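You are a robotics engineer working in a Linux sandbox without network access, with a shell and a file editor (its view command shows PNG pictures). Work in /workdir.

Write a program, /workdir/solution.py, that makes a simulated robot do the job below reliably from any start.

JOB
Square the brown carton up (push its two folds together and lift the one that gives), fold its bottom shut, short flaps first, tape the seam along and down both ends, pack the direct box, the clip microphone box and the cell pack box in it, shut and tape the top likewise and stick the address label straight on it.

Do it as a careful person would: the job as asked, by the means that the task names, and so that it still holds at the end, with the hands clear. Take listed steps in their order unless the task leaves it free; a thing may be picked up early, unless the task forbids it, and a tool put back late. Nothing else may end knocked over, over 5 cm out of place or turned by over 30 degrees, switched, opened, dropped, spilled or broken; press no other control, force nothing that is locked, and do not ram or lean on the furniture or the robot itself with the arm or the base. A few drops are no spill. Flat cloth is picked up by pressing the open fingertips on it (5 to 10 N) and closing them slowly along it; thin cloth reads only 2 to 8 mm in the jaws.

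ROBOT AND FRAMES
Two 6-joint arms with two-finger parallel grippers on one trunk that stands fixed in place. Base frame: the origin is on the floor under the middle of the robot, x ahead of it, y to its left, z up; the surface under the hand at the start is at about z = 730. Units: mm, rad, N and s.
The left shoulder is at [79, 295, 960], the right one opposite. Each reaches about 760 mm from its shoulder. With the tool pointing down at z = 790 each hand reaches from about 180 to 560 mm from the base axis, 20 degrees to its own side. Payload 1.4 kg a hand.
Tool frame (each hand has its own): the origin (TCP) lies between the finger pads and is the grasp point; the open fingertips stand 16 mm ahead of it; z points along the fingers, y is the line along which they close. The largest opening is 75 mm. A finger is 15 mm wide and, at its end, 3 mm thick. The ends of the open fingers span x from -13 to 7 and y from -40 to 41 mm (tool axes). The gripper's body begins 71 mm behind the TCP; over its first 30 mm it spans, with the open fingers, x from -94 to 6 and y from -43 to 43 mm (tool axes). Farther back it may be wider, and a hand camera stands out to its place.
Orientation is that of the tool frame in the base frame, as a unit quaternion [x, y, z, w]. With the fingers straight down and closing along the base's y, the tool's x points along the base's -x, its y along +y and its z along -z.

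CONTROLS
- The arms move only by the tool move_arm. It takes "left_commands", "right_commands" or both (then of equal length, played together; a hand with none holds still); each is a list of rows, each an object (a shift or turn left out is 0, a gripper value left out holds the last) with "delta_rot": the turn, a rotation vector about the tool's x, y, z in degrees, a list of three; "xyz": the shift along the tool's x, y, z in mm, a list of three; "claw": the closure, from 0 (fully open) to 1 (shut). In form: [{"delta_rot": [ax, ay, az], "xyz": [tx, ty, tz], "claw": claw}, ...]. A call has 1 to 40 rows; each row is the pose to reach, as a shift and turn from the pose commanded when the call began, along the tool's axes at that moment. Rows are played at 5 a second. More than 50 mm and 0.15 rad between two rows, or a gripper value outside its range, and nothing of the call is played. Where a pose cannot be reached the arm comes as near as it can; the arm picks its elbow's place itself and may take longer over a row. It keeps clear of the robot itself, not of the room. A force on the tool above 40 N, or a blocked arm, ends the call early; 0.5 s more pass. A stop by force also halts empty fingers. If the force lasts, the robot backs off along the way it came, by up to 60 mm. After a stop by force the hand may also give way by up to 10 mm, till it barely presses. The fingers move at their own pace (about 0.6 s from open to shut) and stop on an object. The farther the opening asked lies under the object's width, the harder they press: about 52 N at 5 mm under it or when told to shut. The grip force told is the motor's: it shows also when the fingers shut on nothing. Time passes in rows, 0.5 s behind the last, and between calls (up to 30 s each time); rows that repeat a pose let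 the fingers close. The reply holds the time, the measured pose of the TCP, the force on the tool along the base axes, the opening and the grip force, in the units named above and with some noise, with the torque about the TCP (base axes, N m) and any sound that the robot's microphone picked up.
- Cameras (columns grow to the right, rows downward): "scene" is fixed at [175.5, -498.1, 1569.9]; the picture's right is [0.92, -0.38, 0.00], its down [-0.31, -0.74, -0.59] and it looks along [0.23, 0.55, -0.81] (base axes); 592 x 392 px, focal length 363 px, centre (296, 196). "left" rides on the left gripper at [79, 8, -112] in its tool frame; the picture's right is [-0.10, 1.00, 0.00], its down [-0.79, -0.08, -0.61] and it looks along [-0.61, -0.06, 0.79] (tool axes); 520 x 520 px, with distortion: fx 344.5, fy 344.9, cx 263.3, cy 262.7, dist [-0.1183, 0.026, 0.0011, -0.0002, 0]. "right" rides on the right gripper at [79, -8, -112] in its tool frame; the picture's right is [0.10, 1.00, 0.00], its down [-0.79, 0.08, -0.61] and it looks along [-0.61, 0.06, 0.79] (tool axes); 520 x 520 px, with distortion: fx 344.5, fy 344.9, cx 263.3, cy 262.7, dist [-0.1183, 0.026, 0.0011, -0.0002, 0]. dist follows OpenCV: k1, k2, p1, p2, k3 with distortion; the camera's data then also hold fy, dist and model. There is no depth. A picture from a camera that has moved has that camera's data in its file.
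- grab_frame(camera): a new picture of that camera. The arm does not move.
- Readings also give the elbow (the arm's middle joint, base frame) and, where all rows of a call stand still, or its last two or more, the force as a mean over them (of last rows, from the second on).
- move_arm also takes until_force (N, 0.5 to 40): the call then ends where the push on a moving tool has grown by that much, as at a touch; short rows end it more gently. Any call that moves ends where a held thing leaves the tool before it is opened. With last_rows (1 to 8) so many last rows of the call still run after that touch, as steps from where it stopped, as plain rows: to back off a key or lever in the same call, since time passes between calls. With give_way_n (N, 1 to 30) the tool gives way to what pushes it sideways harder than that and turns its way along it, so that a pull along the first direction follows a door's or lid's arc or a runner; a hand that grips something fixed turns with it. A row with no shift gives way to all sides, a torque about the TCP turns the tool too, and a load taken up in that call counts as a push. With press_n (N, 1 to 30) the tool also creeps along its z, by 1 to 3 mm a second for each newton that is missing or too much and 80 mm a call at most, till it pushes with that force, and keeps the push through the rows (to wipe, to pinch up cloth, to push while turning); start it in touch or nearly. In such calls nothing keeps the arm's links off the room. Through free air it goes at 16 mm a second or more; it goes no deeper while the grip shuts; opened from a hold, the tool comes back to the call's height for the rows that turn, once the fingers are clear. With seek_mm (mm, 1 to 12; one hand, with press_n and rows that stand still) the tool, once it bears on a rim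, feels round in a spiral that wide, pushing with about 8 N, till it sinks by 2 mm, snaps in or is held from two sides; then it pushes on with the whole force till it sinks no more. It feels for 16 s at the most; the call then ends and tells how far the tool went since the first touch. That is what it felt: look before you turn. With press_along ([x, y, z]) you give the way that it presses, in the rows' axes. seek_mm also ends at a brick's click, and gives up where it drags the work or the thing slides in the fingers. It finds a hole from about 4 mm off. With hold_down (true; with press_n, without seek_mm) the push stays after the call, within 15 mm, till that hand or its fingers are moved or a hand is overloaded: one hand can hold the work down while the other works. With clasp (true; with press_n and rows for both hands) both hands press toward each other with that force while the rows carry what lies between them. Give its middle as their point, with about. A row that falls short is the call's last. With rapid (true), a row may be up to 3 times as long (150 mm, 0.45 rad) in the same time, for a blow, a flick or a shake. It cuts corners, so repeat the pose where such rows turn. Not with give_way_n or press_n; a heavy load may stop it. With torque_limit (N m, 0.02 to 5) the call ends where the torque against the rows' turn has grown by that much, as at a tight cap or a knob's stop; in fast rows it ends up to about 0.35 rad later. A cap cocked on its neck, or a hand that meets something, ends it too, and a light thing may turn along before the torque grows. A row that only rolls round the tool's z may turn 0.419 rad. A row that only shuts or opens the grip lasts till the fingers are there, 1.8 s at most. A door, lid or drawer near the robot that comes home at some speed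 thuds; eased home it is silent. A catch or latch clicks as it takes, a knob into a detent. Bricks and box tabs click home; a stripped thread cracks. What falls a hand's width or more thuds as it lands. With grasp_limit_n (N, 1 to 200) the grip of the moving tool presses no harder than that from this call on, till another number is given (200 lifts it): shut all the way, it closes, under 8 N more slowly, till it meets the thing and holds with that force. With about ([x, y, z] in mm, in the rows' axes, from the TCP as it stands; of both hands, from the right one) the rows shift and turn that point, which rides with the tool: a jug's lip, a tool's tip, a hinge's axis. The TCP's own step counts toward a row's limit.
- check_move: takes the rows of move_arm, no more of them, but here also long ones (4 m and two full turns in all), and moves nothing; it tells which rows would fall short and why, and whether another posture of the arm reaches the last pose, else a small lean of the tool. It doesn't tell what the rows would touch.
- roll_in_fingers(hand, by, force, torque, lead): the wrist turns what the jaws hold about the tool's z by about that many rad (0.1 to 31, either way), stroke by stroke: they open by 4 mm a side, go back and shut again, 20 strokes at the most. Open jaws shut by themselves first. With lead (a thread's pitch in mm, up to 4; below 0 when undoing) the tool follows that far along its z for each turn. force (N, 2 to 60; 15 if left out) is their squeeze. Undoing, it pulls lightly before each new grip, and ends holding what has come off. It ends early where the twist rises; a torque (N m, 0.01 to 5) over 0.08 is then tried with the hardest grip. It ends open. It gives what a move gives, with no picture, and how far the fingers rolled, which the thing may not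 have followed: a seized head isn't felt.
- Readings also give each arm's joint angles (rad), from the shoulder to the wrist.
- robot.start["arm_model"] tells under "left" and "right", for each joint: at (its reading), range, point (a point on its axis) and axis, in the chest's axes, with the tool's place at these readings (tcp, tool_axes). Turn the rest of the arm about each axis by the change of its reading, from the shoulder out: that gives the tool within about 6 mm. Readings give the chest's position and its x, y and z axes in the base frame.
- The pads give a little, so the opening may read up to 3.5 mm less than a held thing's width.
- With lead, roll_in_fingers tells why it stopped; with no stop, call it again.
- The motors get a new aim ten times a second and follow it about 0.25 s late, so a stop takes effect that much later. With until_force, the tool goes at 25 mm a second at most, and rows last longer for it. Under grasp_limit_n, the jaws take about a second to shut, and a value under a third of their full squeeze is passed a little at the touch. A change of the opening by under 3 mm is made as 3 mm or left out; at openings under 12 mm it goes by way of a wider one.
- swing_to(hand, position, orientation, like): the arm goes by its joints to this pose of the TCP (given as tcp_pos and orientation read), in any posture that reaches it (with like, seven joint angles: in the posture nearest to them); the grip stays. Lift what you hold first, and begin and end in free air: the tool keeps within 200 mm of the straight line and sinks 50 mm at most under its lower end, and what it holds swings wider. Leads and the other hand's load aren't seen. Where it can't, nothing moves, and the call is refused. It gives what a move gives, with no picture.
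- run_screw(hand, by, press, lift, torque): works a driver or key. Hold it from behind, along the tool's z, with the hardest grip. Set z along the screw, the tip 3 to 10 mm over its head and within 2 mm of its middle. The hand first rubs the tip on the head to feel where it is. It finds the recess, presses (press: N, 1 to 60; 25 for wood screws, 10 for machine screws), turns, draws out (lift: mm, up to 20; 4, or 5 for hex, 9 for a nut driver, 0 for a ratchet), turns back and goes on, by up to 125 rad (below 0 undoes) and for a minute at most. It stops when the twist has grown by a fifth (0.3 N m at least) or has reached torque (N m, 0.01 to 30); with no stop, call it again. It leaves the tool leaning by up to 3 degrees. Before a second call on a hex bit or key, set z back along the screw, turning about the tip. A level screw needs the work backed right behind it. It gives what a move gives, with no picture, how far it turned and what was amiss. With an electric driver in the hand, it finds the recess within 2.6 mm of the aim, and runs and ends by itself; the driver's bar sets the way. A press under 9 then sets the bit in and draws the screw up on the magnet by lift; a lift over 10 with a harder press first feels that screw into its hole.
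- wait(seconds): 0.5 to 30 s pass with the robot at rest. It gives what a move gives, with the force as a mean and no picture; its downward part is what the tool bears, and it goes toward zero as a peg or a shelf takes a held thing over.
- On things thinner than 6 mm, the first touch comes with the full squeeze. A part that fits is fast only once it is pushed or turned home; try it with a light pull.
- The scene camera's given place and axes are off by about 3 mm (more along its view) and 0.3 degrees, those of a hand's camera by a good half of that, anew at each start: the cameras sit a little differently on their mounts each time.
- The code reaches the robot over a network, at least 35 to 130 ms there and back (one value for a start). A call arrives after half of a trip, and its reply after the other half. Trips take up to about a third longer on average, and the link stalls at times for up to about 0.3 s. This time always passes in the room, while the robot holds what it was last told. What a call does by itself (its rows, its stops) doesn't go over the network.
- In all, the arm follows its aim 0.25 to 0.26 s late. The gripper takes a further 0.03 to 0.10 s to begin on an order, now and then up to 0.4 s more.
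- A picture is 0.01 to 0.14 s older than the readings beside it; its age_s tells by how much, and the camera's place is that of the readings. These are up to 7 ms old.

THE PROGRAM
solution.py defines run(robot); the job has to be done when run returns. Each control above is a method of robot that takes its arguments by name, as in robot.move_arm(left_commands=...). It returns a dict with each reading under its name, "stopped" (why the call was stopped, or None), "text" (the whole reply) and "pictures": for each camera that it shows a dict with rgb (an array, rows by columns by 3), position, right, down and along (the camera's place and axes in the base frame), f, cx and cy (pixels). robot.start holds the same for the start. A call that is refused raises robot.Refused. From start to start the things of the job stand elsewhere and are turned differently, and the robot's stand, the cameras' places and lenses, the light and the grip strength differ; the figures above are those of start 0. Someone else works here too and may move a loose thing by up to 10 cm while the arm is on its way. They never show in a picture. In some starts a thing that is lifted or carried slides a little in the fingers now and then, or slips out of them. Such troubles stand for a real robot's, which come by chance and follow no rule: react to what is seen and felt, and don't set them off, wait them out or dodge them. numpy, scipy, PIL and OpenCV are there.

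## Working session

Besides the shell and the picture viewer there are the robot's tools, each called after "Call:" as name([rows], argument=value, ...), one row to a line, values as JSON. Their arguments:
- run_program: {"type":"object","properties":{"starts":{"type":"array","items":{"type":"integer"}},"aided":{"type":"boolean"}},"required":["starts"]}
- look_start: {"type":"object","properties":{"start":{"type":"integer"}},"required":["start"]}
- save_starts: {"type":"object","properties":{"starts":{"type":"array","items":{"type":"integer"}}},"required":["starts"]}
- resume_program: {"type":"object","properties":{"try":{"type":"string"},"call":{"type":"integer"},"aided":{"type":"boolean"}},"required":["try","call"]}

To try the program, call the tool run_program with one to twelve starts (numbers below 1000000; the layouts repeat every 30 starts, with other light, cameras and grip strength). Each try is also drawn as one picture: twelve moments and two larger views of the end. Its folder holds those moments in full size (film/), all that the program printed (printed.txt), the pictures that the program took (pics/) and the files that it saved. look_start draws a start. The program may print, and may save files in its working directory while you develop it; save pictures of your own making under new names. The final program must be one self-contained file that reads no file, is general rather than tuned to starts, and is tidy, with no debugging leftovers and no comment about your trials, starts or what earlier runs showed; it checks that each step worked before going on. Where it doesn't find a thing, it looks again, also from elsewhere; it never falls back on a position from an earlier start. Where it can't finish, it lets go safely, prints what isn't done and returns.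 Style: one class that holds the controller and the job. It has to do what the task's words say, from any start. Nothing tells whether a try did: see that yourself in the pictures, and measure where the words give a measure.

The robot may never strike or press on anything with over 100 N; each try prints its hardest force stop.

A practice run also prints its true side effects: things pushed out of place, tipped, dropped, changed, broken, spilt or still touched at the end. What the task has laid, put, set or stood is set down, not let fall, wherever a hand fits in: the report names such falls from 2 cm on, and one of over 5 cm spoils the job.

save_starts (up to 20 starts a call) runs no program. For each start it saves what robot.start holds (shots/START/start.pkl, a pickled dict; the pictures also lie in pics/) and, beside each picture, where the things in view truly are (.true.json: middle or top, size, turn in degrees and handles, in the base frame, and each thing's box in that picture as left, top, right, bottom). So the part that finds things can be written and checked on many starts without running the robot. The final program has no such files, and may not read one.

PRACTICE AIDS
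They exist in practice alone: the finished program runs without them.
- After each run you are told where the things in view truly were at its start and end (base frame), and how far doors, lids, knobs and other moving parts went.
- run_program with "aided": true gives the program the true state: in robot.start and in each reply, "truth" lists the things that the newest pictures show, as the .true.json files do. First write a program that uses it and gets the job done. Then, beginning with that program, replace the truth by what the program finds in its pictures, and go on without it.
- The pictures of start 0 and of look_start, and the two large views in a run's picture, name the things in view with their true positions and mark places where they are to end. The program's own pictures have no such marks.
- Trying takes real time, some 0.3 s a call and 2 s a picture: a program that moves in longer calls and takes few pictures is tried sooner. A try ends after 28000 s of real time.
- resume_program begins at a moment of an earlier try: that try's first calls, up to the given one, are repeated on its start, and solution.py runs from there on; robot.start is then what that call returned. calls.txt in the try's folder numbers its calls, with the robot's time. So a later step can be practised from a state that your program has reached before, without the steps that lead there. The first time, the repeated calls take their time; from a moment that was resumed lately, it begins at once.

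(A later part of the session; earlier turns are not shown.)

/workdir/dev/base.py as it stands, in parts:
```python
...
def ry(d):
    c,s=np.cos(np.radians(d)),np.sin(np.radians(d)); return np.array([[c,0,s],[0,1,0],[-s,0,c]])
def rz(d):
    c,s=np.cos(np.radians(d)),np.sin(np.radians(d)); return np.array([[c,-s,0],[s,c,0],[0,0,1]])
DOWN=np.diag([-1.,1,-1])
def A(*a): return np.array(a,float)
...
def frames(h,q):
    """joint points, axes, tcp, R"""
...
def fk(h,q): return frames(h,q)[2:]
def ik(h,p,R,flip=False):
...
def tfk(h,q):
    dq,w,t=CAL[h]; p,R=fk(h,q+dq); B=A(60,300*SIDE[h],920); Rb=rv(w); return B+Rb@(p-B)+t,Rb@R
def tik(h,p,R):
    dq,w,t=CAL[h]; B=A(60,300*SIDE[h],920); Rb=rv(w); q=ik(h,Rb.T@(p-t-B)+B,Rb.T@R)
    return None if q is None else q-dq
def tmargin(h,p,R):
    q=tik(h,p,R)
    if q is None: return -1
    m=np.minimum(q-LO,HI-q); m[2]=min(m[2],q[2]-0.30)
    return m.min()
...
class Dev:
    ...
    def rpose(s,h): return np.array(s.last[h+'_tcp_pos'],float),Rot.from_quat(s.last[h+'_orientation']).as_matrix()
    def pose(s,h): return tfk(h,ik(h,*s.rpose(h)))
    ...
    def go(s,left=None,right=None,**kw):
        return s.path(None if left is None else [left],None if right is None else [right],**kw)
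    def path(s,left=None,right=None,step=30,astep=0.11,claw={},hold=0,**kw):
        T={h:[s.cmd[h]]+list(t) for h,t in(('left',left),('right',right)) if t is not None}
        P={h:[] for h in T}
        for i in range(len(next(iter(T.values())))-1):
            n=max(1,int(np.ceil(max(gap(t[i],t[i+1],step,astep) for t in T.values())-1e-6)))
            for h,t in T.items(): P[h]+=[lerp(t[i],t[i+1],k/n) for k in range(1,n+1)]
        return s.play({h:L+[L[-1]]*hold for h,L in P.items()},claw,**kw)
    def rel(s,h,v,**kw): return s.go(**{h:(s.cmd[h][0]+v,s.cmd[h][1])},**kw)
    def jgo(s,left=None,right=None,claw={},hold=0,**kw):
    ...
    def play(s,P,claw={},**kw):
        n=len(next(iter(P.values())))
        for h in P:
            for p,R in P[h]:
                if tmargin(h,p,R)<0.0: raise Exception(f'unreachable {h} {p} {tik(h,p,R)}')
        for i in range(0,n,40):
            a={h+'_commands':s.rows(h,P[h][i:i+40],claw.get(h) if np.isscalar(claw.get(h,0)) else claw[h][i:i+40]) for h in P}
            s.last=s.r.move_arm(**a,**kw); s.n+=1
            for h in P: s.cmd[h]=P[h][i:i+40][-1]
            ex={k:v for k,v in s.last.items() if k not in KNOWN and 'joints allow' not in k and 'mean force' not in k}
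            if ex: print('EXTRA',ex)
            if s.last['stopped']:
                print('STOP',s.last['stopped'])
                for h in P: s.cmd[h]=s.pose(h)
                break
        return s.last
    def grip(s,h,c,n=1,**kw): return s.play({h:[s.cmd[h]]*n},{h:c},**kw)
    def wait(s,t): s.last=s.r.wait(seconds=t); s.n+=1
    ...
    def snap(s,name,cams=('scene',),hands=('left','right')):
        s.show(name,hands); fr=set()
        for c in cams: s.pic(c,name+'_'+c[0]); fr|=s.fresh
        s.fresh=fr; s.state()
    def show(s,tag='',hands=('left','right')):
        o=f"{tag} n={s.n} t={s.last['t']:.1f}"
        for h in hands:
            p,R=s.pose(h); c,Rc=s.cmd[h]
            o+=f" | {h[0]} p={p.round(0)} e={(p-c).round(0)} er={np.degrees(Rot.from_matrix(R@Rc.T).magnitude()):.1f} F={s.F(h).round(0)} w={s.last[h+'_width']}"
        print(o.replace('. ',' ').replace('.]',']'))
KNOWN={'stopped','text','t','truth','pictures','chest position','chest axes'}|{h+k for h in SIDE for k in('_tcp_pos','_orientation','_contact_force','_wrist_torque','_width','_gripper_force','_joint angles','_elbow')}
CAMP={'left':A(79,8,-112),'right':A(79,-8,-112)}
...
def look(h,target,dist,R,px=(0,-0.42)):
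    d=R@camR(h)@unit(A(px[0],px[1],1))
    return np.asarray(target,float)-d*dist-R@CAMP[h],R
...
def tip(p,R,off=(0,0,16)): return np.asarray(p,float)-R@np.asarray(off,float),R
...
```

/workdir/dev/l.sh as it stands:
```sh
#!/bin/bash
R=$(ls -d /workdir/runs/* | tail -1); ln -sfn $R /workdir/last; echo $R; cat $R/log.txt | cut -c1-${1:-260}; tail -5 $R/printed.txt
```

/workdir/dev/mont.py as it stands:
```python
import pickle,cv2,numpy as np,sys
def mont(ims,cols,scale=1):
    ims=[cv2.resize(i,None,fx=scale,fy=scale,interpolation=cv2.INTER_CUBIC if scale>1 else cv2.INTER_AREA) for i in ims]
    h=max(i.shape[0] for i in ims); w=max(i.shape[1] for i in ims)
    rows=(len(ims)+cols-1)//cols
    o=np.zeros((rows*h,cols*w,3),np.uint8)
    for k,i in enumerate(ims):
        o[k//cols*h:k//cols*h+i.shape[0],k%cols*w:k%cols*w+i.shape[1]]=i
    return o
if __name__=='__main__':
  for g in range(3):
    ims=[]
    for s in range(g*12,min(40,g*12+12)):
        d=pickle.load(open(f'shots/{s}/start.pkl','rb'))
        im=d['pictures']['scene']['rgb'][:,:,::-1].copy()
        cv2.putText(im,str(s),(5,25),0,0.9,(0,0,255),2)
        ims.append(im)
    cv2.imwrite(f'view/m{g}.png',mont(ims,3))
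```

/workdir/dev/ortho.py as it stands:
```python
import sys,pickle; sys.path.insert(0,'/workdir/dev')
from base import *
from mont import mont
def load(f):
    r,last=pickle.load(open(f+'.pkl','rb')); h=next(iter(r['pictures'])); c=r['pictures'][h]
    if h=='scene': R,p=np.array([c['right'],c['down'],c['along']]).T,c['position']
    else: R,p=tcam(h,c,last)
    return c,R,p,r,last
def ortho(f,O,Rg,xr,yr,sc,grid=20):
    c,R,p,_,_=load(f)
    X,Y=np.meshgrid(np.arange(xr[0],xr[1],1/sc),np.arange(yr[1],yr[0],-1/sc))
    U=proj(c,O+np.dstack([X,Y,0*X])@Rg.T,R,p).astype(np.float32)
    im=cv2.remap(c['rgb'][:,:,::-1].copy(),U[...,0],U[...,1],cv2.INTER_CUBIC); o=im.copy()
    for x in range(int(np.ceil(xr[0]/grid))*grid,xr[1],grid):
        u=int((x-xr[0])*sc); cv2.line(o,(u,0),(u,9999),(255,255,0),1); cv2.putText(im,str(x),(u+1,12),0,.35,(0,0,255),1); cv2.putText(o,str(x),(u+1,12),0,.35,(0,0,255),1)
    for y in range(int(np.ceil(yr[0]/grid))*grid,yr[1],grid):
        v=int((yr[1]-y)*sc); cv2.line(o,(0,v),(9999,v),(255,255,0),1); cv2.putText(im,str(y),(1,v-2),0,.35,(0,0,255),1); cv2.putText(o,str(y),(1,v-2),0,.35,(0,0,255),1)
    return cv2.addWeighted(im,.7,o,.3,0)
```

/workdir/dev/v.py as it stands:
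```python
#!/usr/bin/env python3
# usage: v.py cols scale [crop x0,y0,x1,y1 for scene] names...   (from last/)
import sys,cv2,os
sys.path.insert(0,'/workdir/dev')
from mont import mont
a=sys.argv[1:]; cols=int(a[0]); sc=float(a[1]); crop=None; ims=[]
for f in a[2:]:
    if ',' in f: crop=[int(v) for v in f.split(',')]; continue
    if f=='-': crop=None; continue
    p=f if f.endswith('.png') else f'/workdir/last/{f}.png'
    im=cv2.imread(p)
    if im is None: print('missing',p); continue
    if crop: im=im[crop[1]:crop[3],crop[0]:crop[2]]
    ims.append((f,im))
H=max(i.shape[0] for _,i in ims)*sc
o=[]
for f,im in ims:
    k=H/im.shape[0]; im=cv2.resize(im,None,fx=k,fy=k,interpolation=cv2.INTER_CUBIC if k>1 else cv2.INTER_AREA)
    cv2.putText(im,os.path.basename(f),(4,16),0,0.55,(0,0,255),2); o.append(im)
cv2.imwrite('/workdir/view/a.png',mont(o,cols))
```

View /workdir/view/a.png

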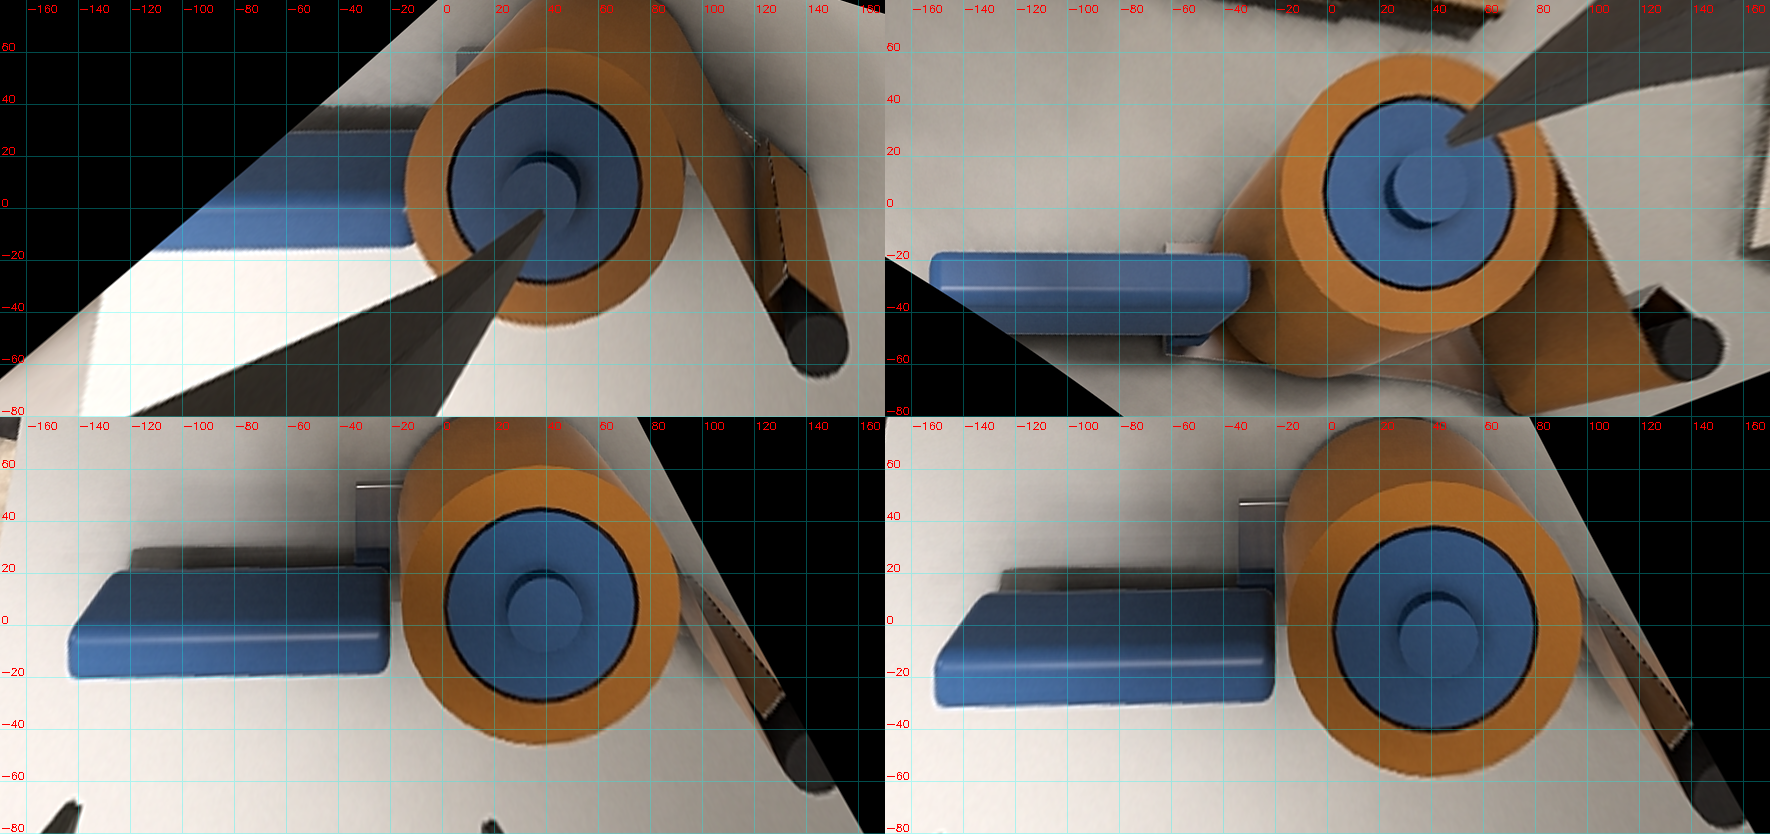

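```bash
cd /workdir
cat >> dev/base.py <<'E'
ROLLER=A(141.5,-50.5,0)
def gunR(psi,alpha):
    """upright gun pulled along azimuth psi with the handle raised by alpha"""
    s=A(np.cos(np.radians(psi)),np.sin(np.radians(psi)),0); a=np.radians(alpha); z=A(0,0,1)
    X=-(s*np.cos(a)+z*np.sin(a)); Y=z*np.cos(a)-s*np.sin(a); return np.array([X,Y,np.cross(X,Y)]).T
def held(roller,Rg,G): return roller+Rg@(G[0]-ROLLER),Rg@G[1]
E
python3 - <<'E'
import sys; sys.path.insert(0,'dev')
from base import *
for eps in(0,20,35,50):
  G=(A(-62,-17,-4),ry(-eps)@DOWN); Rg=rz(10); print('eps',eps,tik('right',A(462,-472,759)+Rg@G[0],Rg@G[1]))
  for psi in(90,120,150,180):
    print(' psi',psi,[ ' '.join('%5.2f'%tmargin('right',*held(A(x,-200,z),gunR(psi,a),G)) for a in(20,40,60,80,100)) for x,z in((500,755),(500,850),(500,920))])
E
```

```text
eps 0 [-0.49  0.8   1.63  0.63  1.55 -0.65]
 psi 90 ['-0.22 -0.23 -0.57 -0.92 -0.90', ' 0.06 -0.23 -0.57 -0.92 -0.90', ' 0.12 -0.23 -0.57 -0.92 -0.90']
 psi 120 ['-0.65 -0.50 -0.57 -0.92 -0.90', '-0.25 -0.22 -0.57 -0.92 -0.90', ' 0.13 -0.22 -0.57 -0.92 -0.90']
 psi 150 ['-0.82 -0.52 -0.57 -0.92 -0.89', '-0.37 -0.23 -0.57 -0.92 -0.89', ' 0.12 -0.23 -0.57 -0.92 -0.89']
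 psi 180 ['-0.16 -0.37 -0.61 -0.89 -1.00', '-0.37 -0.60 -0.83 -1.09 -1.00', '-0.58 -0.81 -1.03 -1.32 -1.00']
eps 20 [-0.58  0.6   1.98  0.21  1.32 -0.71]
 psi 90 ['-0.15 -0.56 -0.84 -1.07 -0.87', '-0.15 -0.56 -0.84 -1.07 -0.87', '-0.15 -0.56 -0.84 -1.07 -0.87']
 psi 120 ['-0.37 -0.28 -0.55 -0.77 -0.99', ' 0.06 -0.28 -0.54 -0.77 -0.99', ' 0.06 -0.27 -0.54 -0.77 -0.98']
 psi 150 ['-0.89 -0.08 -0.20 -0.31 -0.38', '-0.13 -0.03 -0.20 -0.31 -0.38', ' 0.11 -0.03 -0.20 -0.31 -0.38']
 psi 180 [' 0.07  0.17  0.24  0.30 -1.00', ' 0.07  0.17  0.24  0.09 -1.00', ' 0.07  0.17  0.24 -0.21 -1.00']
eps 35 [-0.67  0.53  2.2  -0.11  1.11 -0.73]
 psi 90 ['-0.99 -1.07 -1.03 -0.97 -0.88', '-0.98 -1.06 -1.04 -0.97 -0.88', '-0.98 -1.06 -1.04 -0.97 -0.89']
 psi 120 ['-0.11 -0.43 -0.61 -0.72 -0.79', '-0.11 -0.43 -0.61 -0.71 -0.79', '-0.11 -0.43 -0.61 -0.71 -0.79']
 psi 150 ['-0.86 -0.02 -0.12 -0.14 -0.11', '-0.05 -0.02 -0.12 -0.14 -0.11', ' 0.13 -0.02 -0.11 -0.14 -0.11']
 psi 180 [' 0.05  0.40  0.48  0.54 -1.00', ' 0.16  0.40  0.48  0.23 -1.00', ' 0.29  0.40  0.48 -0.11 -1.00']
eps 50 [-0.77  0.55  2.37 -0.48  0.89 -0.71]
 psi 90 ['-0.23 -0.59 -0.77 -0.86 -0.92', '-0.24 -0.59 -0.77 -0.87 -0.92', '-0.59 -0.60 -0.77 -0.87 -0.92']
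 psi 120 ['-0.59 -0.72 -0.73 -0.71 -0.65', '-0.58 -0.71 -0.73 -0.70 -0.65', '-0.58 -0.71 -0.73 -0.70 -0.65']
 psi 150 ['-0.52 -0.10 -0.13 -0.10 -0.02', ' 0.02 -0.10 -0.13 -0.09 -0.02', ' 0.07 -0.10 -0.13 -0.09 -1.00']
 psi 180 ['-0.44  0.29  0.62  0.60 -1.00', ' 0.00  0.54  0.63  0.23 -1.00', ' 0.23  0.64  0.54 -0.15 -1.00']
```

```bash
cd /workdir; cat > dev/e4.py <<'E'
def run(robot):
    d=Dev(robot); eps=30
    G=(A(-70,-17,-2),ry(-eps)@DOWN); Rg=rz(10); O=A(462,-472,759); P=(O+Rg@G[0],Rg@G[1])
    d.jgo(right=(P[0]+A(0,0,120),P[1]),left=look('left',A(500,-250,780),330,rz(-70)@ry(-45)@DOWN),claw={'right':.25})
    d.go(right=(P[0]+A(0,0,30),P[1])); d.go(right=P,step=8,hold=2); d.snap('g0',('right',))
    d.grip('right',1,2); d.snap('g1',('right','scene'))
    d.rel('right',A(0,0,30),step=6,hold=2); d.snap('g2',('right','scene'))
    d.rel('right',A(0,0,70),step=15,hold=2); d.snap('g3',('scene',))
    d.jgo(right=held(A(540,-250,830),gunR(180,50),G),hold=2); d.snap('g4',('right','scene','left'))
    d.wait(3); d.snap('g5',('left',))
E
cat dev/base.py dev/e4.py > solution.py
```

```text
(no output)
```

Call:
run_program(starts=[16], aided=true)

```text
start 16: the program ran to its end; ended at 20 s after 18 calls; force stops 0; side effects: post gun is still touched; picture: runs/008_start16/film.png
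truly, at the start (base frame, mm): brown carton middle [438.0, -86.0, 732.0], turned -90.0 degrees; direct box middle [439.0, 210.0, 748.0], turned 133.0 degrees; brown carton inside top [393.0, -86.0, 803.0], turned -90.0 degrees; clip microphone box middle [405.0, 83.0, 746.0], turned -1.0 degrees; cell pack box middle [526.0, 56.0, 745.0], turned -176.0 degrees; address label middle [621.0, 104.0, 805.0], turned -90.0 degrees; brown carton front bottom flap middle [352.0, -86.0, 732.0], turned to 0.0 degrees (shut 90.0, open 0.0); brown carton left bottom flap middle [356.0, -56.0, 738.0], turned to 0.0 degrees (shut 90.0, open 0.0); brown carton back bottom flap middle [352.0, -226.0, 741.0], turned to 0.0 degrees (shut 90.0, open 0.0); brown carton left wall middle [438.0, -56.0, 738.0], turned to 2.0 degrees (shut 90.0, open 0.0); brown carton back wall middle [438.0, -226.0, 741.0], turned to 178.0 degrees (shut 90.0, open 0.0); brown carton left top flap middle [520.0, -56.0, 738.0], turned to 0.0 degrees (shut 90.0, open 0.0); brown carton front top flap middle [524.0, -86.0, 732.0], turned to 0.0 degrees (shut 90.0, open 0.0); brown carton back top flap middle [524.0, -226.0, 741.0], turned to 0.0 degrees (shut 90.0, open 0.0); blue tape gun middle [462.0, -472.0, 759.0], turned 10.0 degrees; label feeder middle [659.0, 104.0, 767.0], turned -90.0 degrees
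truly, at the end (base frame, mm): direct box middle [439.0, 210.0, 748.0], turned 133.0 degrees; brown carton inside top [393.0, -86.0, 803.0], turned -90.0 degrees; clip microphone box middle [405.0, 83.0, 746.0], turned -1.0 degrees; cell pack box middle [526.0, 56.0, 745.0], turned -176.0 degrees; address label middle [621.0, 104.0, 805.0], turned -90.0 degrees; blue tape gun middle [482.0, -250.0, 957.0], turned 0.0 degrees; brown carton left wall middle [438.0, -56.0, 738.0], turned to 2.0 degrees (shut 90.0, open 0.0); brown carton left top flap middle [520.0, -56.0, 738.0], turned to 0.0 degrees (shut 90.0, open 0.0); brown carton front top flap middle [524.0, -86.0, 732.0], turned to 0.0 degrees (shut 90.0, open 0.0); brown carton left bottom flap middle [356.0, -56.0, 738.0], turned to 0.0 degrees (shut 90.0, open 0.0); brown carton front bottom flap middle [352.0, -86.0, 732.0], turned to 0.0 degrees (shut 90.0, open 0.0); brown carton back wall middle [438.0, -226.0, 741.0], turned to 178.0 degrees (shut 90.0, open 0.0); brown carton back top flap middle [524.0, -226.0, 741.0], turned to 0.0 degrees (shut 90.0, open 0.0); brown carton back bottom flap middle [352.0, -226.0, 741.0], turned to 0.0 degrees (shut 90.0, open 0.0); label feeder middle [659.0, 104.0, 767.0], turned -90.0 degrees; carton leaflet middle [807.0, -196.0, 863.0], turned -90.0 degrees
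truly, parts that move: brown carton front bottom flap turns from 90 (shut) to 0 (open) degrees: 0 at the start, 0 to 0 on the way, 0 at the end; brown carton left bottom flap turns from 90 (shut) to 0 (open) degrees: 0 at the start, 0 to 0 on the way, 0 at the end; brown carton back bottom flap turns from 90 (shut) to 0 (open) degrees: 0 at the start, 0 to 0 on the way, 0 at the end; brown carton left wall turns from 90 (shut) to 0 (open) degrees: 2 at the start, 2 to 2 on the way, 2 at the end; brown carton back wall turns from 90 (shut) to 0 (open) degrees: 178 at the start, 178 to 178 on the way, 178 at the end; brown carton left top flap turns from 90 (shut) to 0 (open) degrees: 0 at the start, 0 to 0 on the way, 0 at the end; brown carton front top flap turns from 90 (shut) to 0 (open) degrees: 0 at the start, 0 to 0 on the way, 0 at the end; brown carton back top flap turns from 90 (shut) to 0 (open) degrees: 0 at the start, 0 to 0 on the way, 0 at the end
```

```bash
cd /workdir; dev/l.sh; dev/v.py 3 0.9 g1_r g2_r g4_l 200,50,550,400 g2_s g3_s g4_s
```

```text
/workdir/runs/008_start16
g0 n=3 t=6.0 | l p=[ 450 -108  923] e=[1 0 1] er=0.2 F=[-1  1 -0] w=75.0 | r p=[ 396 -501  758] e=[0 0 1] er=0.3 F=[-1 -0  1] w=56.0
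    Bbf=0 Btf=0 Bw=178 Fbf=0 Ftf=0 lbf=0 ltf=0 lw=2 rw=2 carton [438.0, -86.0, 732.0] -90 0 inside [393.0, -86.0, 803.0] -90  gun [462.0, -472.0, 759.0] 10 0
g1 n=5 t=7.2 | l p=[ 450 -108  923] e=[1 0 1] er=0.2 F=[-1  1  0] w=75.0 | r p=[ 396 -502  758] e=[-0 -1  1] er=0.4 F=[-0 -0  2] w=21.8
    Bbf=0 Btf=0 Bw=178 Fbf=0 Ftf=0 lbf=0 ltf=0 lw=2 rw=2 carton [438.0, -86.0, 732.0] -90 0 inside [393.0, -86.0, 803.0] -90  gun [462.0, -471.0, 759.0] 9 0
g2 n=8 t=9.3 | l p=[ 450 -108  923] e=[1 0 1] er=0.2 F=[-1  1 -0] w=75.0 | r p=[ 386 -499  782] e=[-10   2  -5] er=2.7 F=[-0  0 -5] w=21.8
    Bbf=0 Btf=0 Bw=178 Fbf=0 Ftf=0 lbf=0 ltf=0 lw=2 rw=2 carton [438.0, -86.0, 732.0] -90 0 inside [393.0, -86.0, 803.0] -90  gun [451.0, -468.0, 778.0] 9 3
g3 n=11 t=11.3 | l p=[ 450 -108  923] e=[1 0 1] er=0.2 F=[-1  1  0] w=75.0 | r p=[ 386 -500  852] e=[-10   1  -5] er=2.7 F=[ 0  0 -5] w=21.8
    Bbf=0 Btf=0 Bw=178 Fbf=0 Ftf=0 lbf=0 ltf=0 lw=2 rw=2 carton [438.0, -86.0, 732.0] -90 0 inside [393.0, -86.0, 803.0] -90  gun [450.0, -468.0, 848.0] 9 3
g4 n=13 t=15.6 | l p=[ 450 -108  923] e=[1 0 1] er=0.2 F=[-1  0  0] w=75.0 | r p=[ 427 -249 1003] e=[ -3  -1 -11] er=4.1 F=[-1  1 -4] w=21.8
    Bbf=0 Btf=0 Bw=178 Fbf=0 Ftf=0 lbf=0 ltf=0 lw=2 carton [438.0, -86.0, 732.0] -90 0 inside [393.0, -86.0, 803.0] -90  gun [482.0, -250.0, 957.0] 0 89
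g5 n=17 t=19.5 | l p=[ 450 -108  923] e=[1 0 1] er=0.2 F=[-1  0  0] w=75.0 | r p=[ 427 -249 1003] e=[ -2  -1 -11] er=4.2 F=[-1  1 -4] w=21.8
    Bbf=0 Btf=0 Bw=178 Fbf=0 Ftf=0 lbf=0 ltf=0 lw=2 inside [393.0, -86.0, 803.0] -90  gun [482.0, -250.0, 957.0] 0 89
```

View /workdir/view/a.png

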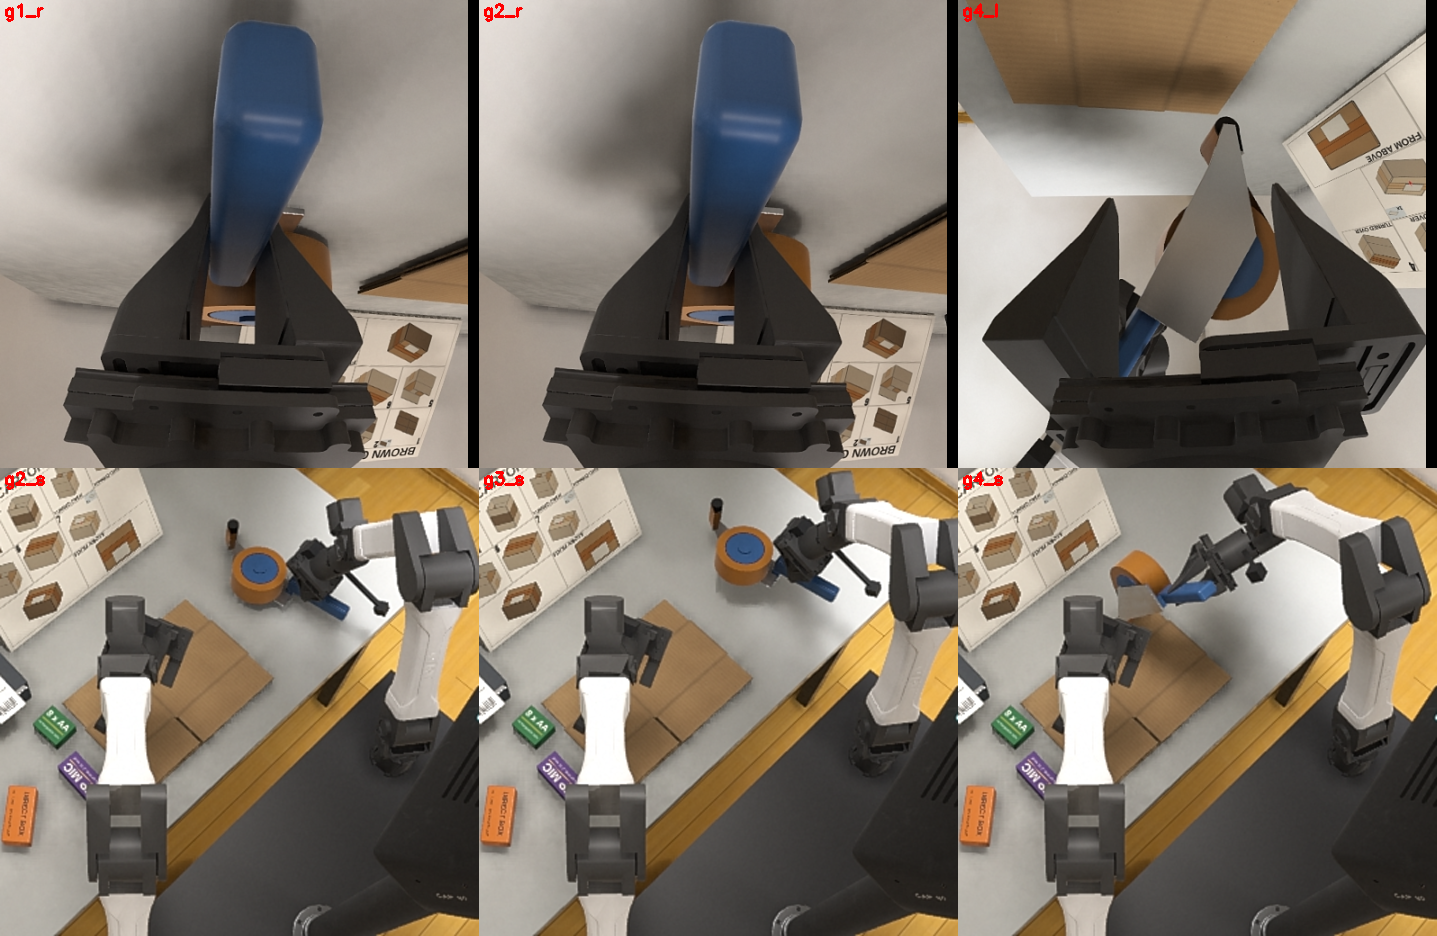

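```bash
cd /workdir; python3 - <<'E'
s=open('dev/base.py').read()
s=s.replace("""            ex={k:v""","""            if not s.last['stopped']: pickle.dump([(h,tik(h,*s.cmd[h]),ik(h,*s.rpose(h)),s.last[h+'_contact_force'],s.last[h+'_wrist_torque']) for h in P],open('stiff.pkl','ab'))
            ex={k:v""")
s=s.replace("if ex: print('EXTRA',ex)","if ex and not s.last['stopped']: print('EXTRA',ex)").replace("print('STOP',s.last['stopped'])","print('STOP',s.last['stopped'][:90])")
s+='''
KJ=A(80,80,80,10,10,10)
def torq(h,q,pt,F,M=None):
    P,X,_,_=frames(h,q); t=np.array([X[j]@np.cross((pt-P[j])/1000,F) for j in range(6)])
    return t if M is None else t+X@M
def push(h,pose,*loads):
    """command that makes the tool rest at pose while it exerts forces F at points pt"""
    q=tik(h,*pose)
    if q is None: raise Exception(f'unreachable {h} {pose[0]}')
    off=fk(h,q)[0]-pose[0]
    return tfk(h,q+sum(torq(h,q,pt+off,F) for pt,F in loads)/KJ)
def gunpose(pose,G):
    Rg=pose[1]@G[1].T; return pose[0]-Rg@(G[0]-ROLLER),Rg
'''
open('dev/base.py','w').write(s)
E
cat > dev/e5.py <<'E'
def run(robot):
    d=Dev(robot); eps=30
    G=(A(-70,-17,-2),ry(-eps)@DOWN)
    def gun(r,al,F=A(0,0,0),psi=180):
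        Rg=gunR(psi,al); return push('right',held(r,Rg,G),(r+Rg@(A(10,0,0)-ROLLER),A(0,0,4.5)),(r,F))
    def rep(n):
        d.snap(n,('left','scene'),['right']); r,Rg=gunpose(d.pose('right'),G); print('    roller',r.round(0),'alpha %.0f'%np.degrees(np.arcsin(-Rg[2,0])),'Z',Rg[:,2])
    Rg=gunR(180,50); d.cmd['right']=held(A(540,-250,830),Rg,G)
    RL=rz(-90)@ry(-40)@DOWN
    d.jgo(left=tip(A(450,-90,790),RL))
    P=tip(A(450,-90,740),RL); d.go(left=push('left',P,(A(450,-90,740),A(0,0,-10))),step=8,hold=2); d.show('press')
    d.go(right=gun(A(530,-230,790),45),hold=2); rep('t0')
    d.go(right=gun(A(530,-230,755),45),step=8); d.go(right=gun(A(530,-230,755),45,A(0,0,-3)),step=8,hold=2); rep('t1')
    for k,x in enumerate((500,470,440,410,380)):
        d.go(right=gun(A(x,-230,755),45,A(0,0,-3)),step=8,hold=2); rep(f't{k+2}')
    d.go(right=gun(A(380,-230,790),45),step=8,hold=2); rep('t7')
    d.go(right=gun(A(380,-230,830),45),step=8,hold=2); rep('t8')
E
cat dev/base.py dev/e5.py > solution.py
```

```text
(no output)
```

Call:
resume_program(try="runs/008_start16", call=17, aided=true)

```text
start 16: the program ran to its end; ended at 43 s after 30 calls; force stops 1, the hardest at 50 N; side effects: post left is still touched; post gun is still touched; picture: runs/009_start16/film.png
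truly, at the start (base frame, mm): brown carton middle [438.0, -86.0, 732.0], turned -90.0 degrees; direct box middle [439.0, 210.0, 748.0], turned 133.0 degrees; brown carton inside top [393.0, -86.0, 803.0], turned -90.0 degrees; clip microphone box middle [405.0, 83.0, 746.0], turned -1.0 degrees; cell pack box middle [526.0, 56.0, 745.0], turned -176.0 degrees; address label middle [621.0, 104.0, 805.0], turned -90.0 degrees; brown carton front bottom flap middle [352.0, -86.0, 732.0], turned to 0.0 degrees (shut 90.0, open 0.0); brown carton left bottom flap middle [356.0, -56.0, 738.0], turned to 0.0 degrees (shut 90.0, open 0.0); brown carton back bottom flap middle [352.0, -226.0, 741.0], turned to 0.0 degrees (shut 90.0, open 0.0); brown carton left wall middle [438.0, -56.0, 738.0], turned to 2.0 degrees (shut 90.0, open 0.0); brown carton back wall middle [438.0, -226.0, 741.0], turned to 178.0 degrees (shut 90.0, open 0.0); brown carton left top flap middle [520.0, -56.0, 738.0], turned to 0.0 degrees (shut 90.0, open 0.0); brown carton front top flap middle [524.0, -86.0, 732.0], turned to 0.0 degrees (shut 90.0, open 0.0); brown carton back top flap middle [524.0, -226.0, 741.0], turned to 0.0 degrees (shut 90.0, open 0.0); blue tape gun middle [462.0, -472.0, 759.0], turned 10.0 degrees; label feeder middle [659.0, 104.0, 767.0], turned -90.0 degrees
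truly, at the end (base frame, mm): brown carton middle [439.0, -88.0, 732.0], turned -90.0 degrees; direct box middle [439.0, 210.0, 748.0], turned 133.0 degrees; brown carton inside top [395.0, -88.0, 803.0], turned -90.0 degrees; clip microphone box middle [405.0, 83.0, 746.0], turned -1.0 degrees; cell pack box middle [526.0, 56.0, 745.0], turned -176.0 degrees; address label middle [621.0, 104.0, 805.0], turned -90.0 degrees; brown carton left wall middle [439.0, -58.0, 738.0], turned to 2.0 degrees (shut 90.0, open 0.0); brown carton left bottom flap middle [357.0, -58.0, 738.0], turned to 0.0 degrees (shut 90.0, open 0.0); brown carton left top flap middle [522.0, -59.0, 738.0], turned to 0.0 degrees (shut 90.0, open 0.0); brown carton front bottom flap middle [353.0, -88.0, 732.0], turned to 0.0 degrees (shut 90.0, open 0.0); blue tape gun middle [315.0, -229.0, 961.0], turned -1.0 degrees; brown carton front top flap middle [526.0, -89.0, 732.0], turned to 0.0 degrees (shut 90.0, open 0.0); brown carton back wall middle [439.0, -228.0, 741.0], turned to 178.0 degrees (shut 90.0, open 0.0); brown carton back bottom flap middle [352.0, -228.0, 740.0], turned to 0.4 degrees (shut 90.0, open 0.0); brown carton back top flap middle [525.0, -229.0, 740.0], turned to 0.5 degrees (shut 90.0, open 0.0); label feeder middle [659.0, 104.0, 767.0], turned -90.0 degrees
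truly, parts that move: brown carton front bottom flap turns from 90 (shut) to 0 (open) degrees: 0 at the start, 0 to 0 on the way, 0 at the end; brown carton left bottom flap turns from 90 (shut) to 0 (open) degrees: 0 at the start, 0 to 0 on the way, 0 at the end; brown carton back bottom flap turns from 90 (shut) to 0 (open) degrees: 0 at the start, 0 to 0.4 on the way, 0.4 at the end; brown carton left wall turns from 90 (shut) to 0 (open) degrees: 2 at the start, 2 to 2 on the way, 2 at the end; brown carton back wall turns from 90 (shut) to 0 (open) degrees: 178 at the start, 178 to 178 on the way, 178 at the end; brown carton left top flap turns from 90 (shut) to 0 (open) degrees: 0 at the start, 0 to 0 on the way, 0 at the end; brown carton front top flap turns from 90 (shut) to 0 (open) degrees: 0 at the start, 0 to 0 on the way, 0 at the end; brown carton back top flap turns from 90 (shut) to 0 (open) degrees: 0 at the start, 0 to 0.5 on the way, 0.5 at the end
```

```bash
cd /workdir; dev/l.sh; dev/v.py 3 1.5 120,150,420,420 t1_l t3_l t5_l t6_l t7_l t8_l
```

```text
/workdir/runs/009_start16
STOP stopped in row 14 (left hand): the force on the tool passed its limit at 50 N (the reading
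press n=2 t=24.2 | l p=[432 -64 755] e=[0 0 0] er=0.0 F=[-4  6 14] w=74.8 | r p=[ 425 -251  993] e=[ -5  -3 -21] er=8.0 F=[-1  0 -4] w=21.8
EXTRA {'stops so far': '1, the hardest at 50 N'}
t0 n=3 t=25.5 | r p=[ 402 -232  962] e=[ -6  -4 -22] er=8.7 F=[ 2 -1 -5] w=21.8
    Bbf=0 Btf=0 Bw=178 Fbf=0 Ftf=0 lbf=0 ltf=0 lw=2 carton [439.0, -88.0, 732.0] -90 0 inside [394.0, -88.0, 803.0] -90  gun [463.0, -232.0, 922.0] 1 89
    roller [ 524. -241.  787.] alpha 46 Z [ 0.   -1.    0.04]
EXTRA {'stops so far': '1, the hardest at 50 N'}
EXTRA {'stops so far': '1, the hardest at 50 N'}
t1 n=7 t=28.6 | r p=[ 400 -232  925] e=[-4 -5 -9] er=3.3 F=[-0  0  2] w=21.8
    Bbf=0 Btf=0 Bw=178 Fbf=0 Ftf=0 lbf=0 ltf=0 lw=2 carton [439.0, -88.0, 732.0] -90 0 inside [394.0, -88.0, 803.0] -90  gun [462.0, -229.0, 889.0] 2 90
    roller [ 525. -239.  751.] alpha 45 Z [ 0.01 -1.    0.03]
EXTRA {'stops so far': '1, the hardest at 50 N'}
t2 n=10 t=30.4 | r p=[ 370 -232  926] e=[-4 -4 -8] er=3.4 F=[ 2 -1  0] w=21.8
    Bbf=0 Btf=0 Bw=178 Fbf=0 Ftf=0 lbf=0 ltf=0 lw=2 carton [439.0, -88.0, 732.0] -90 0 inside [394.0, -88.0, 803.0] -90  gun [432.0, -228.0, 889.0] 2 90
    roller [ 495. -238.  752.] alpha 45 Z [ 0.01 -1.    0.03]
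EXTRA {'stops so far': '1, the hardest at 50 N'}
t3 n=13 t=32.3 | r p=[ 341 -231  927] e=[-4 -4 -6] er=3.3 F=[ 1 -1 -0] w=21.8
    Bbf=0 Btf=0 Bw=178 Fbf=0 Ftf=0 lbf=0 ltf=0 lw=2 carton [439.0, -88.0, 732.0] -90 0 inside [394.0, -88.0, 803.0] -90  gun [402.0, -228.0, 890.0] 2 90
    roller [ 465. -239.  753.] alpha 46 Z [ 0.   -1.    0.03]
EXTRA {'stops so far': '1, the hardest at 50 N'}
t4 n=16 t=34.2 | r p=[ 309 -231  929] e=[-6 -4 -4] er=3.3 F=[ 1 -1 -1] w=21.8
    Bbf=0 Btf=0 Bw=178 Fbf=0 Ftf=0 lbf=0 ltf=0 lw=2 carton [439.0, -88.0, 732.0] -90 0 inside [394.0, -88.0, 803.0] -90  gun [370.0, -228.0, 891.0] 2 90
    roller [ 430. -239.  753.] alpha 46 Z [-0.01 -1.    0.03]
EXTRA {'stops so far': '1, the hardest at 50 N'}
t5 n=19 t=36.1 | r p=[ 280 -231  929] e=[-4 -4 -4] er=3.5 F=[ 2 -1 -0] w=21.8
    Bbf=0 Btf=0 Bw=178 Fbf=0 Ftf=0 lbf=0 ltf=0 lw=2 carton [439.0, -88.0, 732.0] -90 0 inside [394.0, -88.0, 803.0] -90  gun [341.0, -228.0, 891.0] 1 90
    roller [ 401. -240.  753.] alpha 47 Z [-0.01 -1.    0.03]
EXTRA {'stops so far': '1, the hardest at 50 N'}
t6 n=22 t=38.0 | r p=[ 250 -231  930] e=[-4 -4 -3] er=3.4 F=[ 1 -1 -1] w=21.8
    Bbf=0 Btf=0 Bw=178 Fbf=0 Ftf=0 lbf=0 ltf=0 lw=2 carton [439.0, -88.0, 732.0] -90 0 inside [394.0, -88.0, 803.0] -90  gun [311.0, -228.0, 891.0] 1 90
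    roller [ 370. -240.  753.] alpha 47 Z [-0.01 -1.    0.03]
EXTRA {'stops so far': '1, the hardest at 50 N'}
t7 n=25 t=40.2 | r p=[ 253 -230  965] e=[ -9  -2 -13] er=8.0 F=[-0 -1 -5] w=21.8
    Bbf=0 Btf=0 Bw=178 Fbf=0 Ftf=0 lbf=0 ltf=0 lw=2 carton [439.0, -88.0, 732.0] -90 0 inside [394.0, -88.0, 803.0] -90  gun [313.0, -230.0, 922.0] 0 89
    roller [ 370. -241.  786.] alpha 48 Z [-0.01 -1.    0.04]
EXTRA {'stops so far': '1, the hardest at 50 N'}
t8 n=28 t=42.5 | r p=[ 255 -228 1004] e=[ -6  -0 -14] er=8.2 F=[-0  0 -5] w=21.8
    Bbf=0 Btf=0 Bw=178 Fbf=0 Ftf=0 lbf=0 ltf=0 lw=2 carton [439.0, -88.0, 732.0] -90 0 inside [395.0, -88.0, 803.0] -90  gun [315.0, -229.0, 961.0] -1 89
    roller [ 372. -240.  825.] alpha 48 Z [-0.02 -1.    0.04]
```

View /workdir/view/a.png

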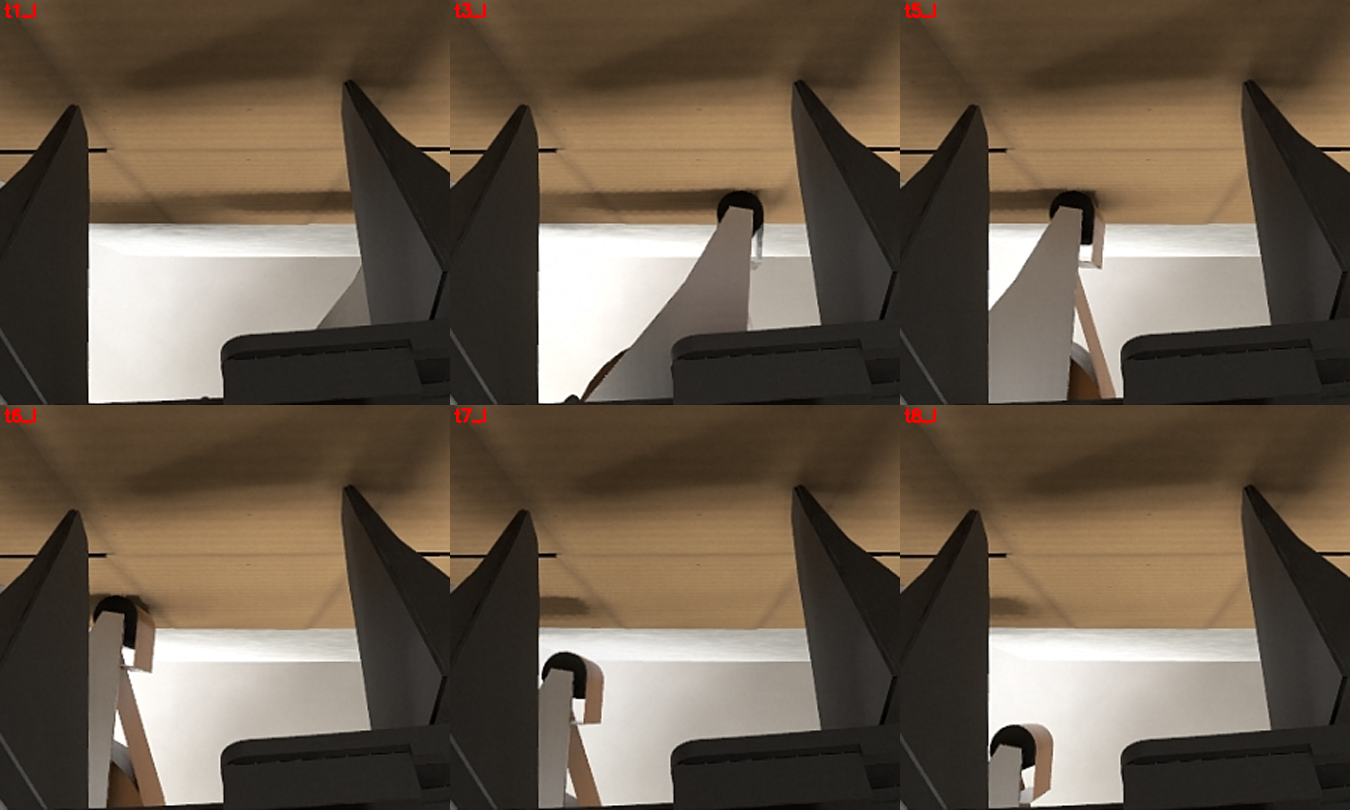

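```bash
cd /workdir; cat > dev/stiff.py <<'E'
import sys; sys.path.insert(0,'dev')
from base import *
import glob
X=[];Y=[]
for fn in glob.glob('runs/*/stiff.pkl'):
    f=open(fn,'rb')
    while True:
        try: L=pickle.load(f)
        except EOFError: break
        for h,qc,q,F,M in L:
            X.append(q-qc); Y.append(torq(h,q,fk(h,q)[0],A(*F),A(*M)))
X=np.array(X);Y=np.array(Y)
for x,y in list(zip(X,Y))[:int(sys.argv[1])]: print(np.degrees(x).round(1),y.round(2))
print(len(X),[(np.polyfit(X[:,j],Y[:,j],1).round(2)) for j in range(6)])
E
python3 dev/stiff.py 12; sed -i "s/KNOWN={'stopped',/KNOWN={'stops so far','stopped',/" dev/base.py; dev/v.py 2 1.6 120,80,450,380 t1_s t6_s
```

```text
[-0.1 -0.2 -0.   0.2  0.1 -0. ] [ 0.3  -0.55 -0.43 -0.15 -0.12  0.06]
[-0.5  0.8 -0.8  7.   7.2 -2.4] [-0.72  1.54  0.76  0.1   0.97  0.18]
[-0.7  0.2 -0.8  7.7  7.1 -3.1] [0.6  1.06 1.31 0.48 0.49 0.12]
[-0.7  0.2 -0.8  4.   3.  -4.5] [ 0.2  -0.84 -0.48 -0.21 -0.44 -0.19]
[-0.7 -0.  -0.6  3.5  3.  -4.2] [-0.76 -0.33 -0.73 -0.52  0.12 -0.31]
[-0.8 -0.5 -0.4  2.7  3.1 -2.9] [-0.38 -0.2  -0.52 -0.4   0.08 -0.23]
[-1.1 -1.3 -0.1  3.   3.4 -2.1] [-0.32 -0.26 -0.95 -0.51 -0.11 -0.15]
[-1.  -1.9  0.1  1.5  3.6 -0.3] [-0.21 -0.24 -0.62 -0.35 -0.16 -0.12]
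[-1.4 -2.7  0.1  1.1  3.6  0.6] [-0.07 -0.18 -0.4  -0.28 -0.13 -0.16]
[-0.5 -2.7  0.3 -0.   7.6  4.9] [-0.01  0.7   0.89 -0.01  0.85  0.15]
[ 0.5 -2.7  0.2 -2.2  7.3  7.4] [ 0.1   0.8   1.28 -0.03  1.06  0.09]
11 [array([10.9 ,  0.01]), array([1.05, 0.15]), array([-1.5,  0. ]), array([ 2.11, -0.27]), array([10.44, -0.57]), array([ 1.37, -0.04])]
```

View /workdir/view/a.png

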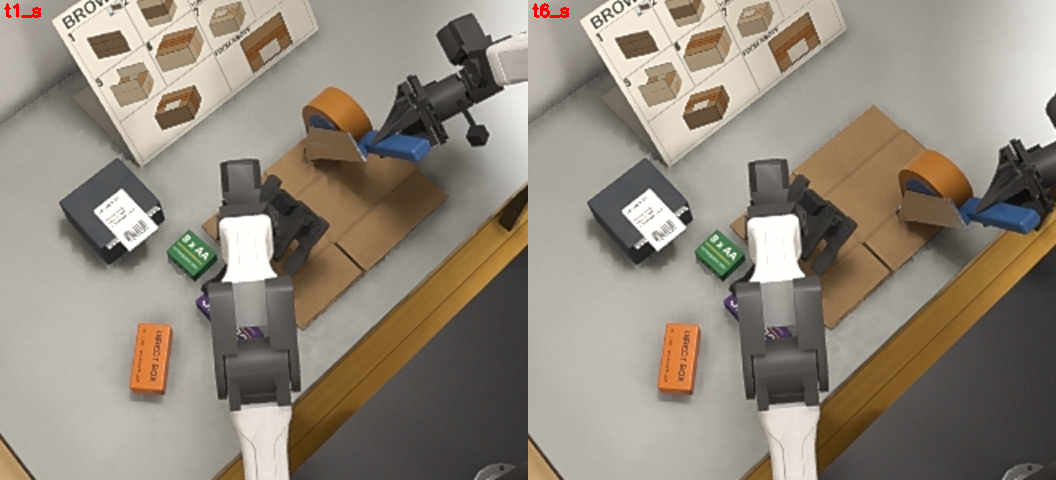

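```bash
cd /workdir
cat > dev/e5.py <<'E'
def run(robot):
    d=Dev(robot); eps=30
    G=(A(-70,-17,-2),ry(-eps)@DOWN)
    def gun(r,al,F=A(0,0,0),psi=180):
        Rg=gunR(psi,al); return push('right',held(r,Rg,G),(r+Rg@(A(10,0,0)-ROLLER),A(0,0,4.5)),(r,F))
    def rep(n,c=('left',)):
        d.snap(n,c,['right']); r,Rg=gunpose(d.pose('right'),G); print('    roller',r.round(0),'alpha %.0f'%np.degrees(np.arcsin(-Rg[2,0])),'Z',Rg[:,2])
    Rg=gunR(180,50); d.cmd['right']=held(A(540,-250,830),Rg,G)
    RL=rz(-90)@ry(-28)@DOWN
    d.jgo(left=tip(A(450,-110,790),RL))
    P=tip(A(450,-110,740),RL); d.go(left=P,step=8); d.go(left=push('left',P,(A(450,-110,740),A(0,0,-8))),step=4,hold=2); d.show('press')
    for k,(al,F) in enumerate(((45,12),(85,8),(20,8))):
        y=-250
        d.go(right=gun(A(470,y,790),al),hold=2); rep(f'a{k}',())
        d.go(right=gun(A(470,y,755),al),step=8); d.go(right=gun(A(470,y,755),al,A(0,0,-F)),step=4,hold=2); d.wait(2); rep(f'b{k}',())
        d.go(right=gun(A(430,y,755),al,A(0,0,-F)),step=4,hold=2); rep(f'c{k}')
        d.go(right=gun(A(430,y,785),al),step=8,hold=2); rep(f'd{k}')
E
cat dev/base.py dev/e5.py > solution.py
```

```text
(no output)
```

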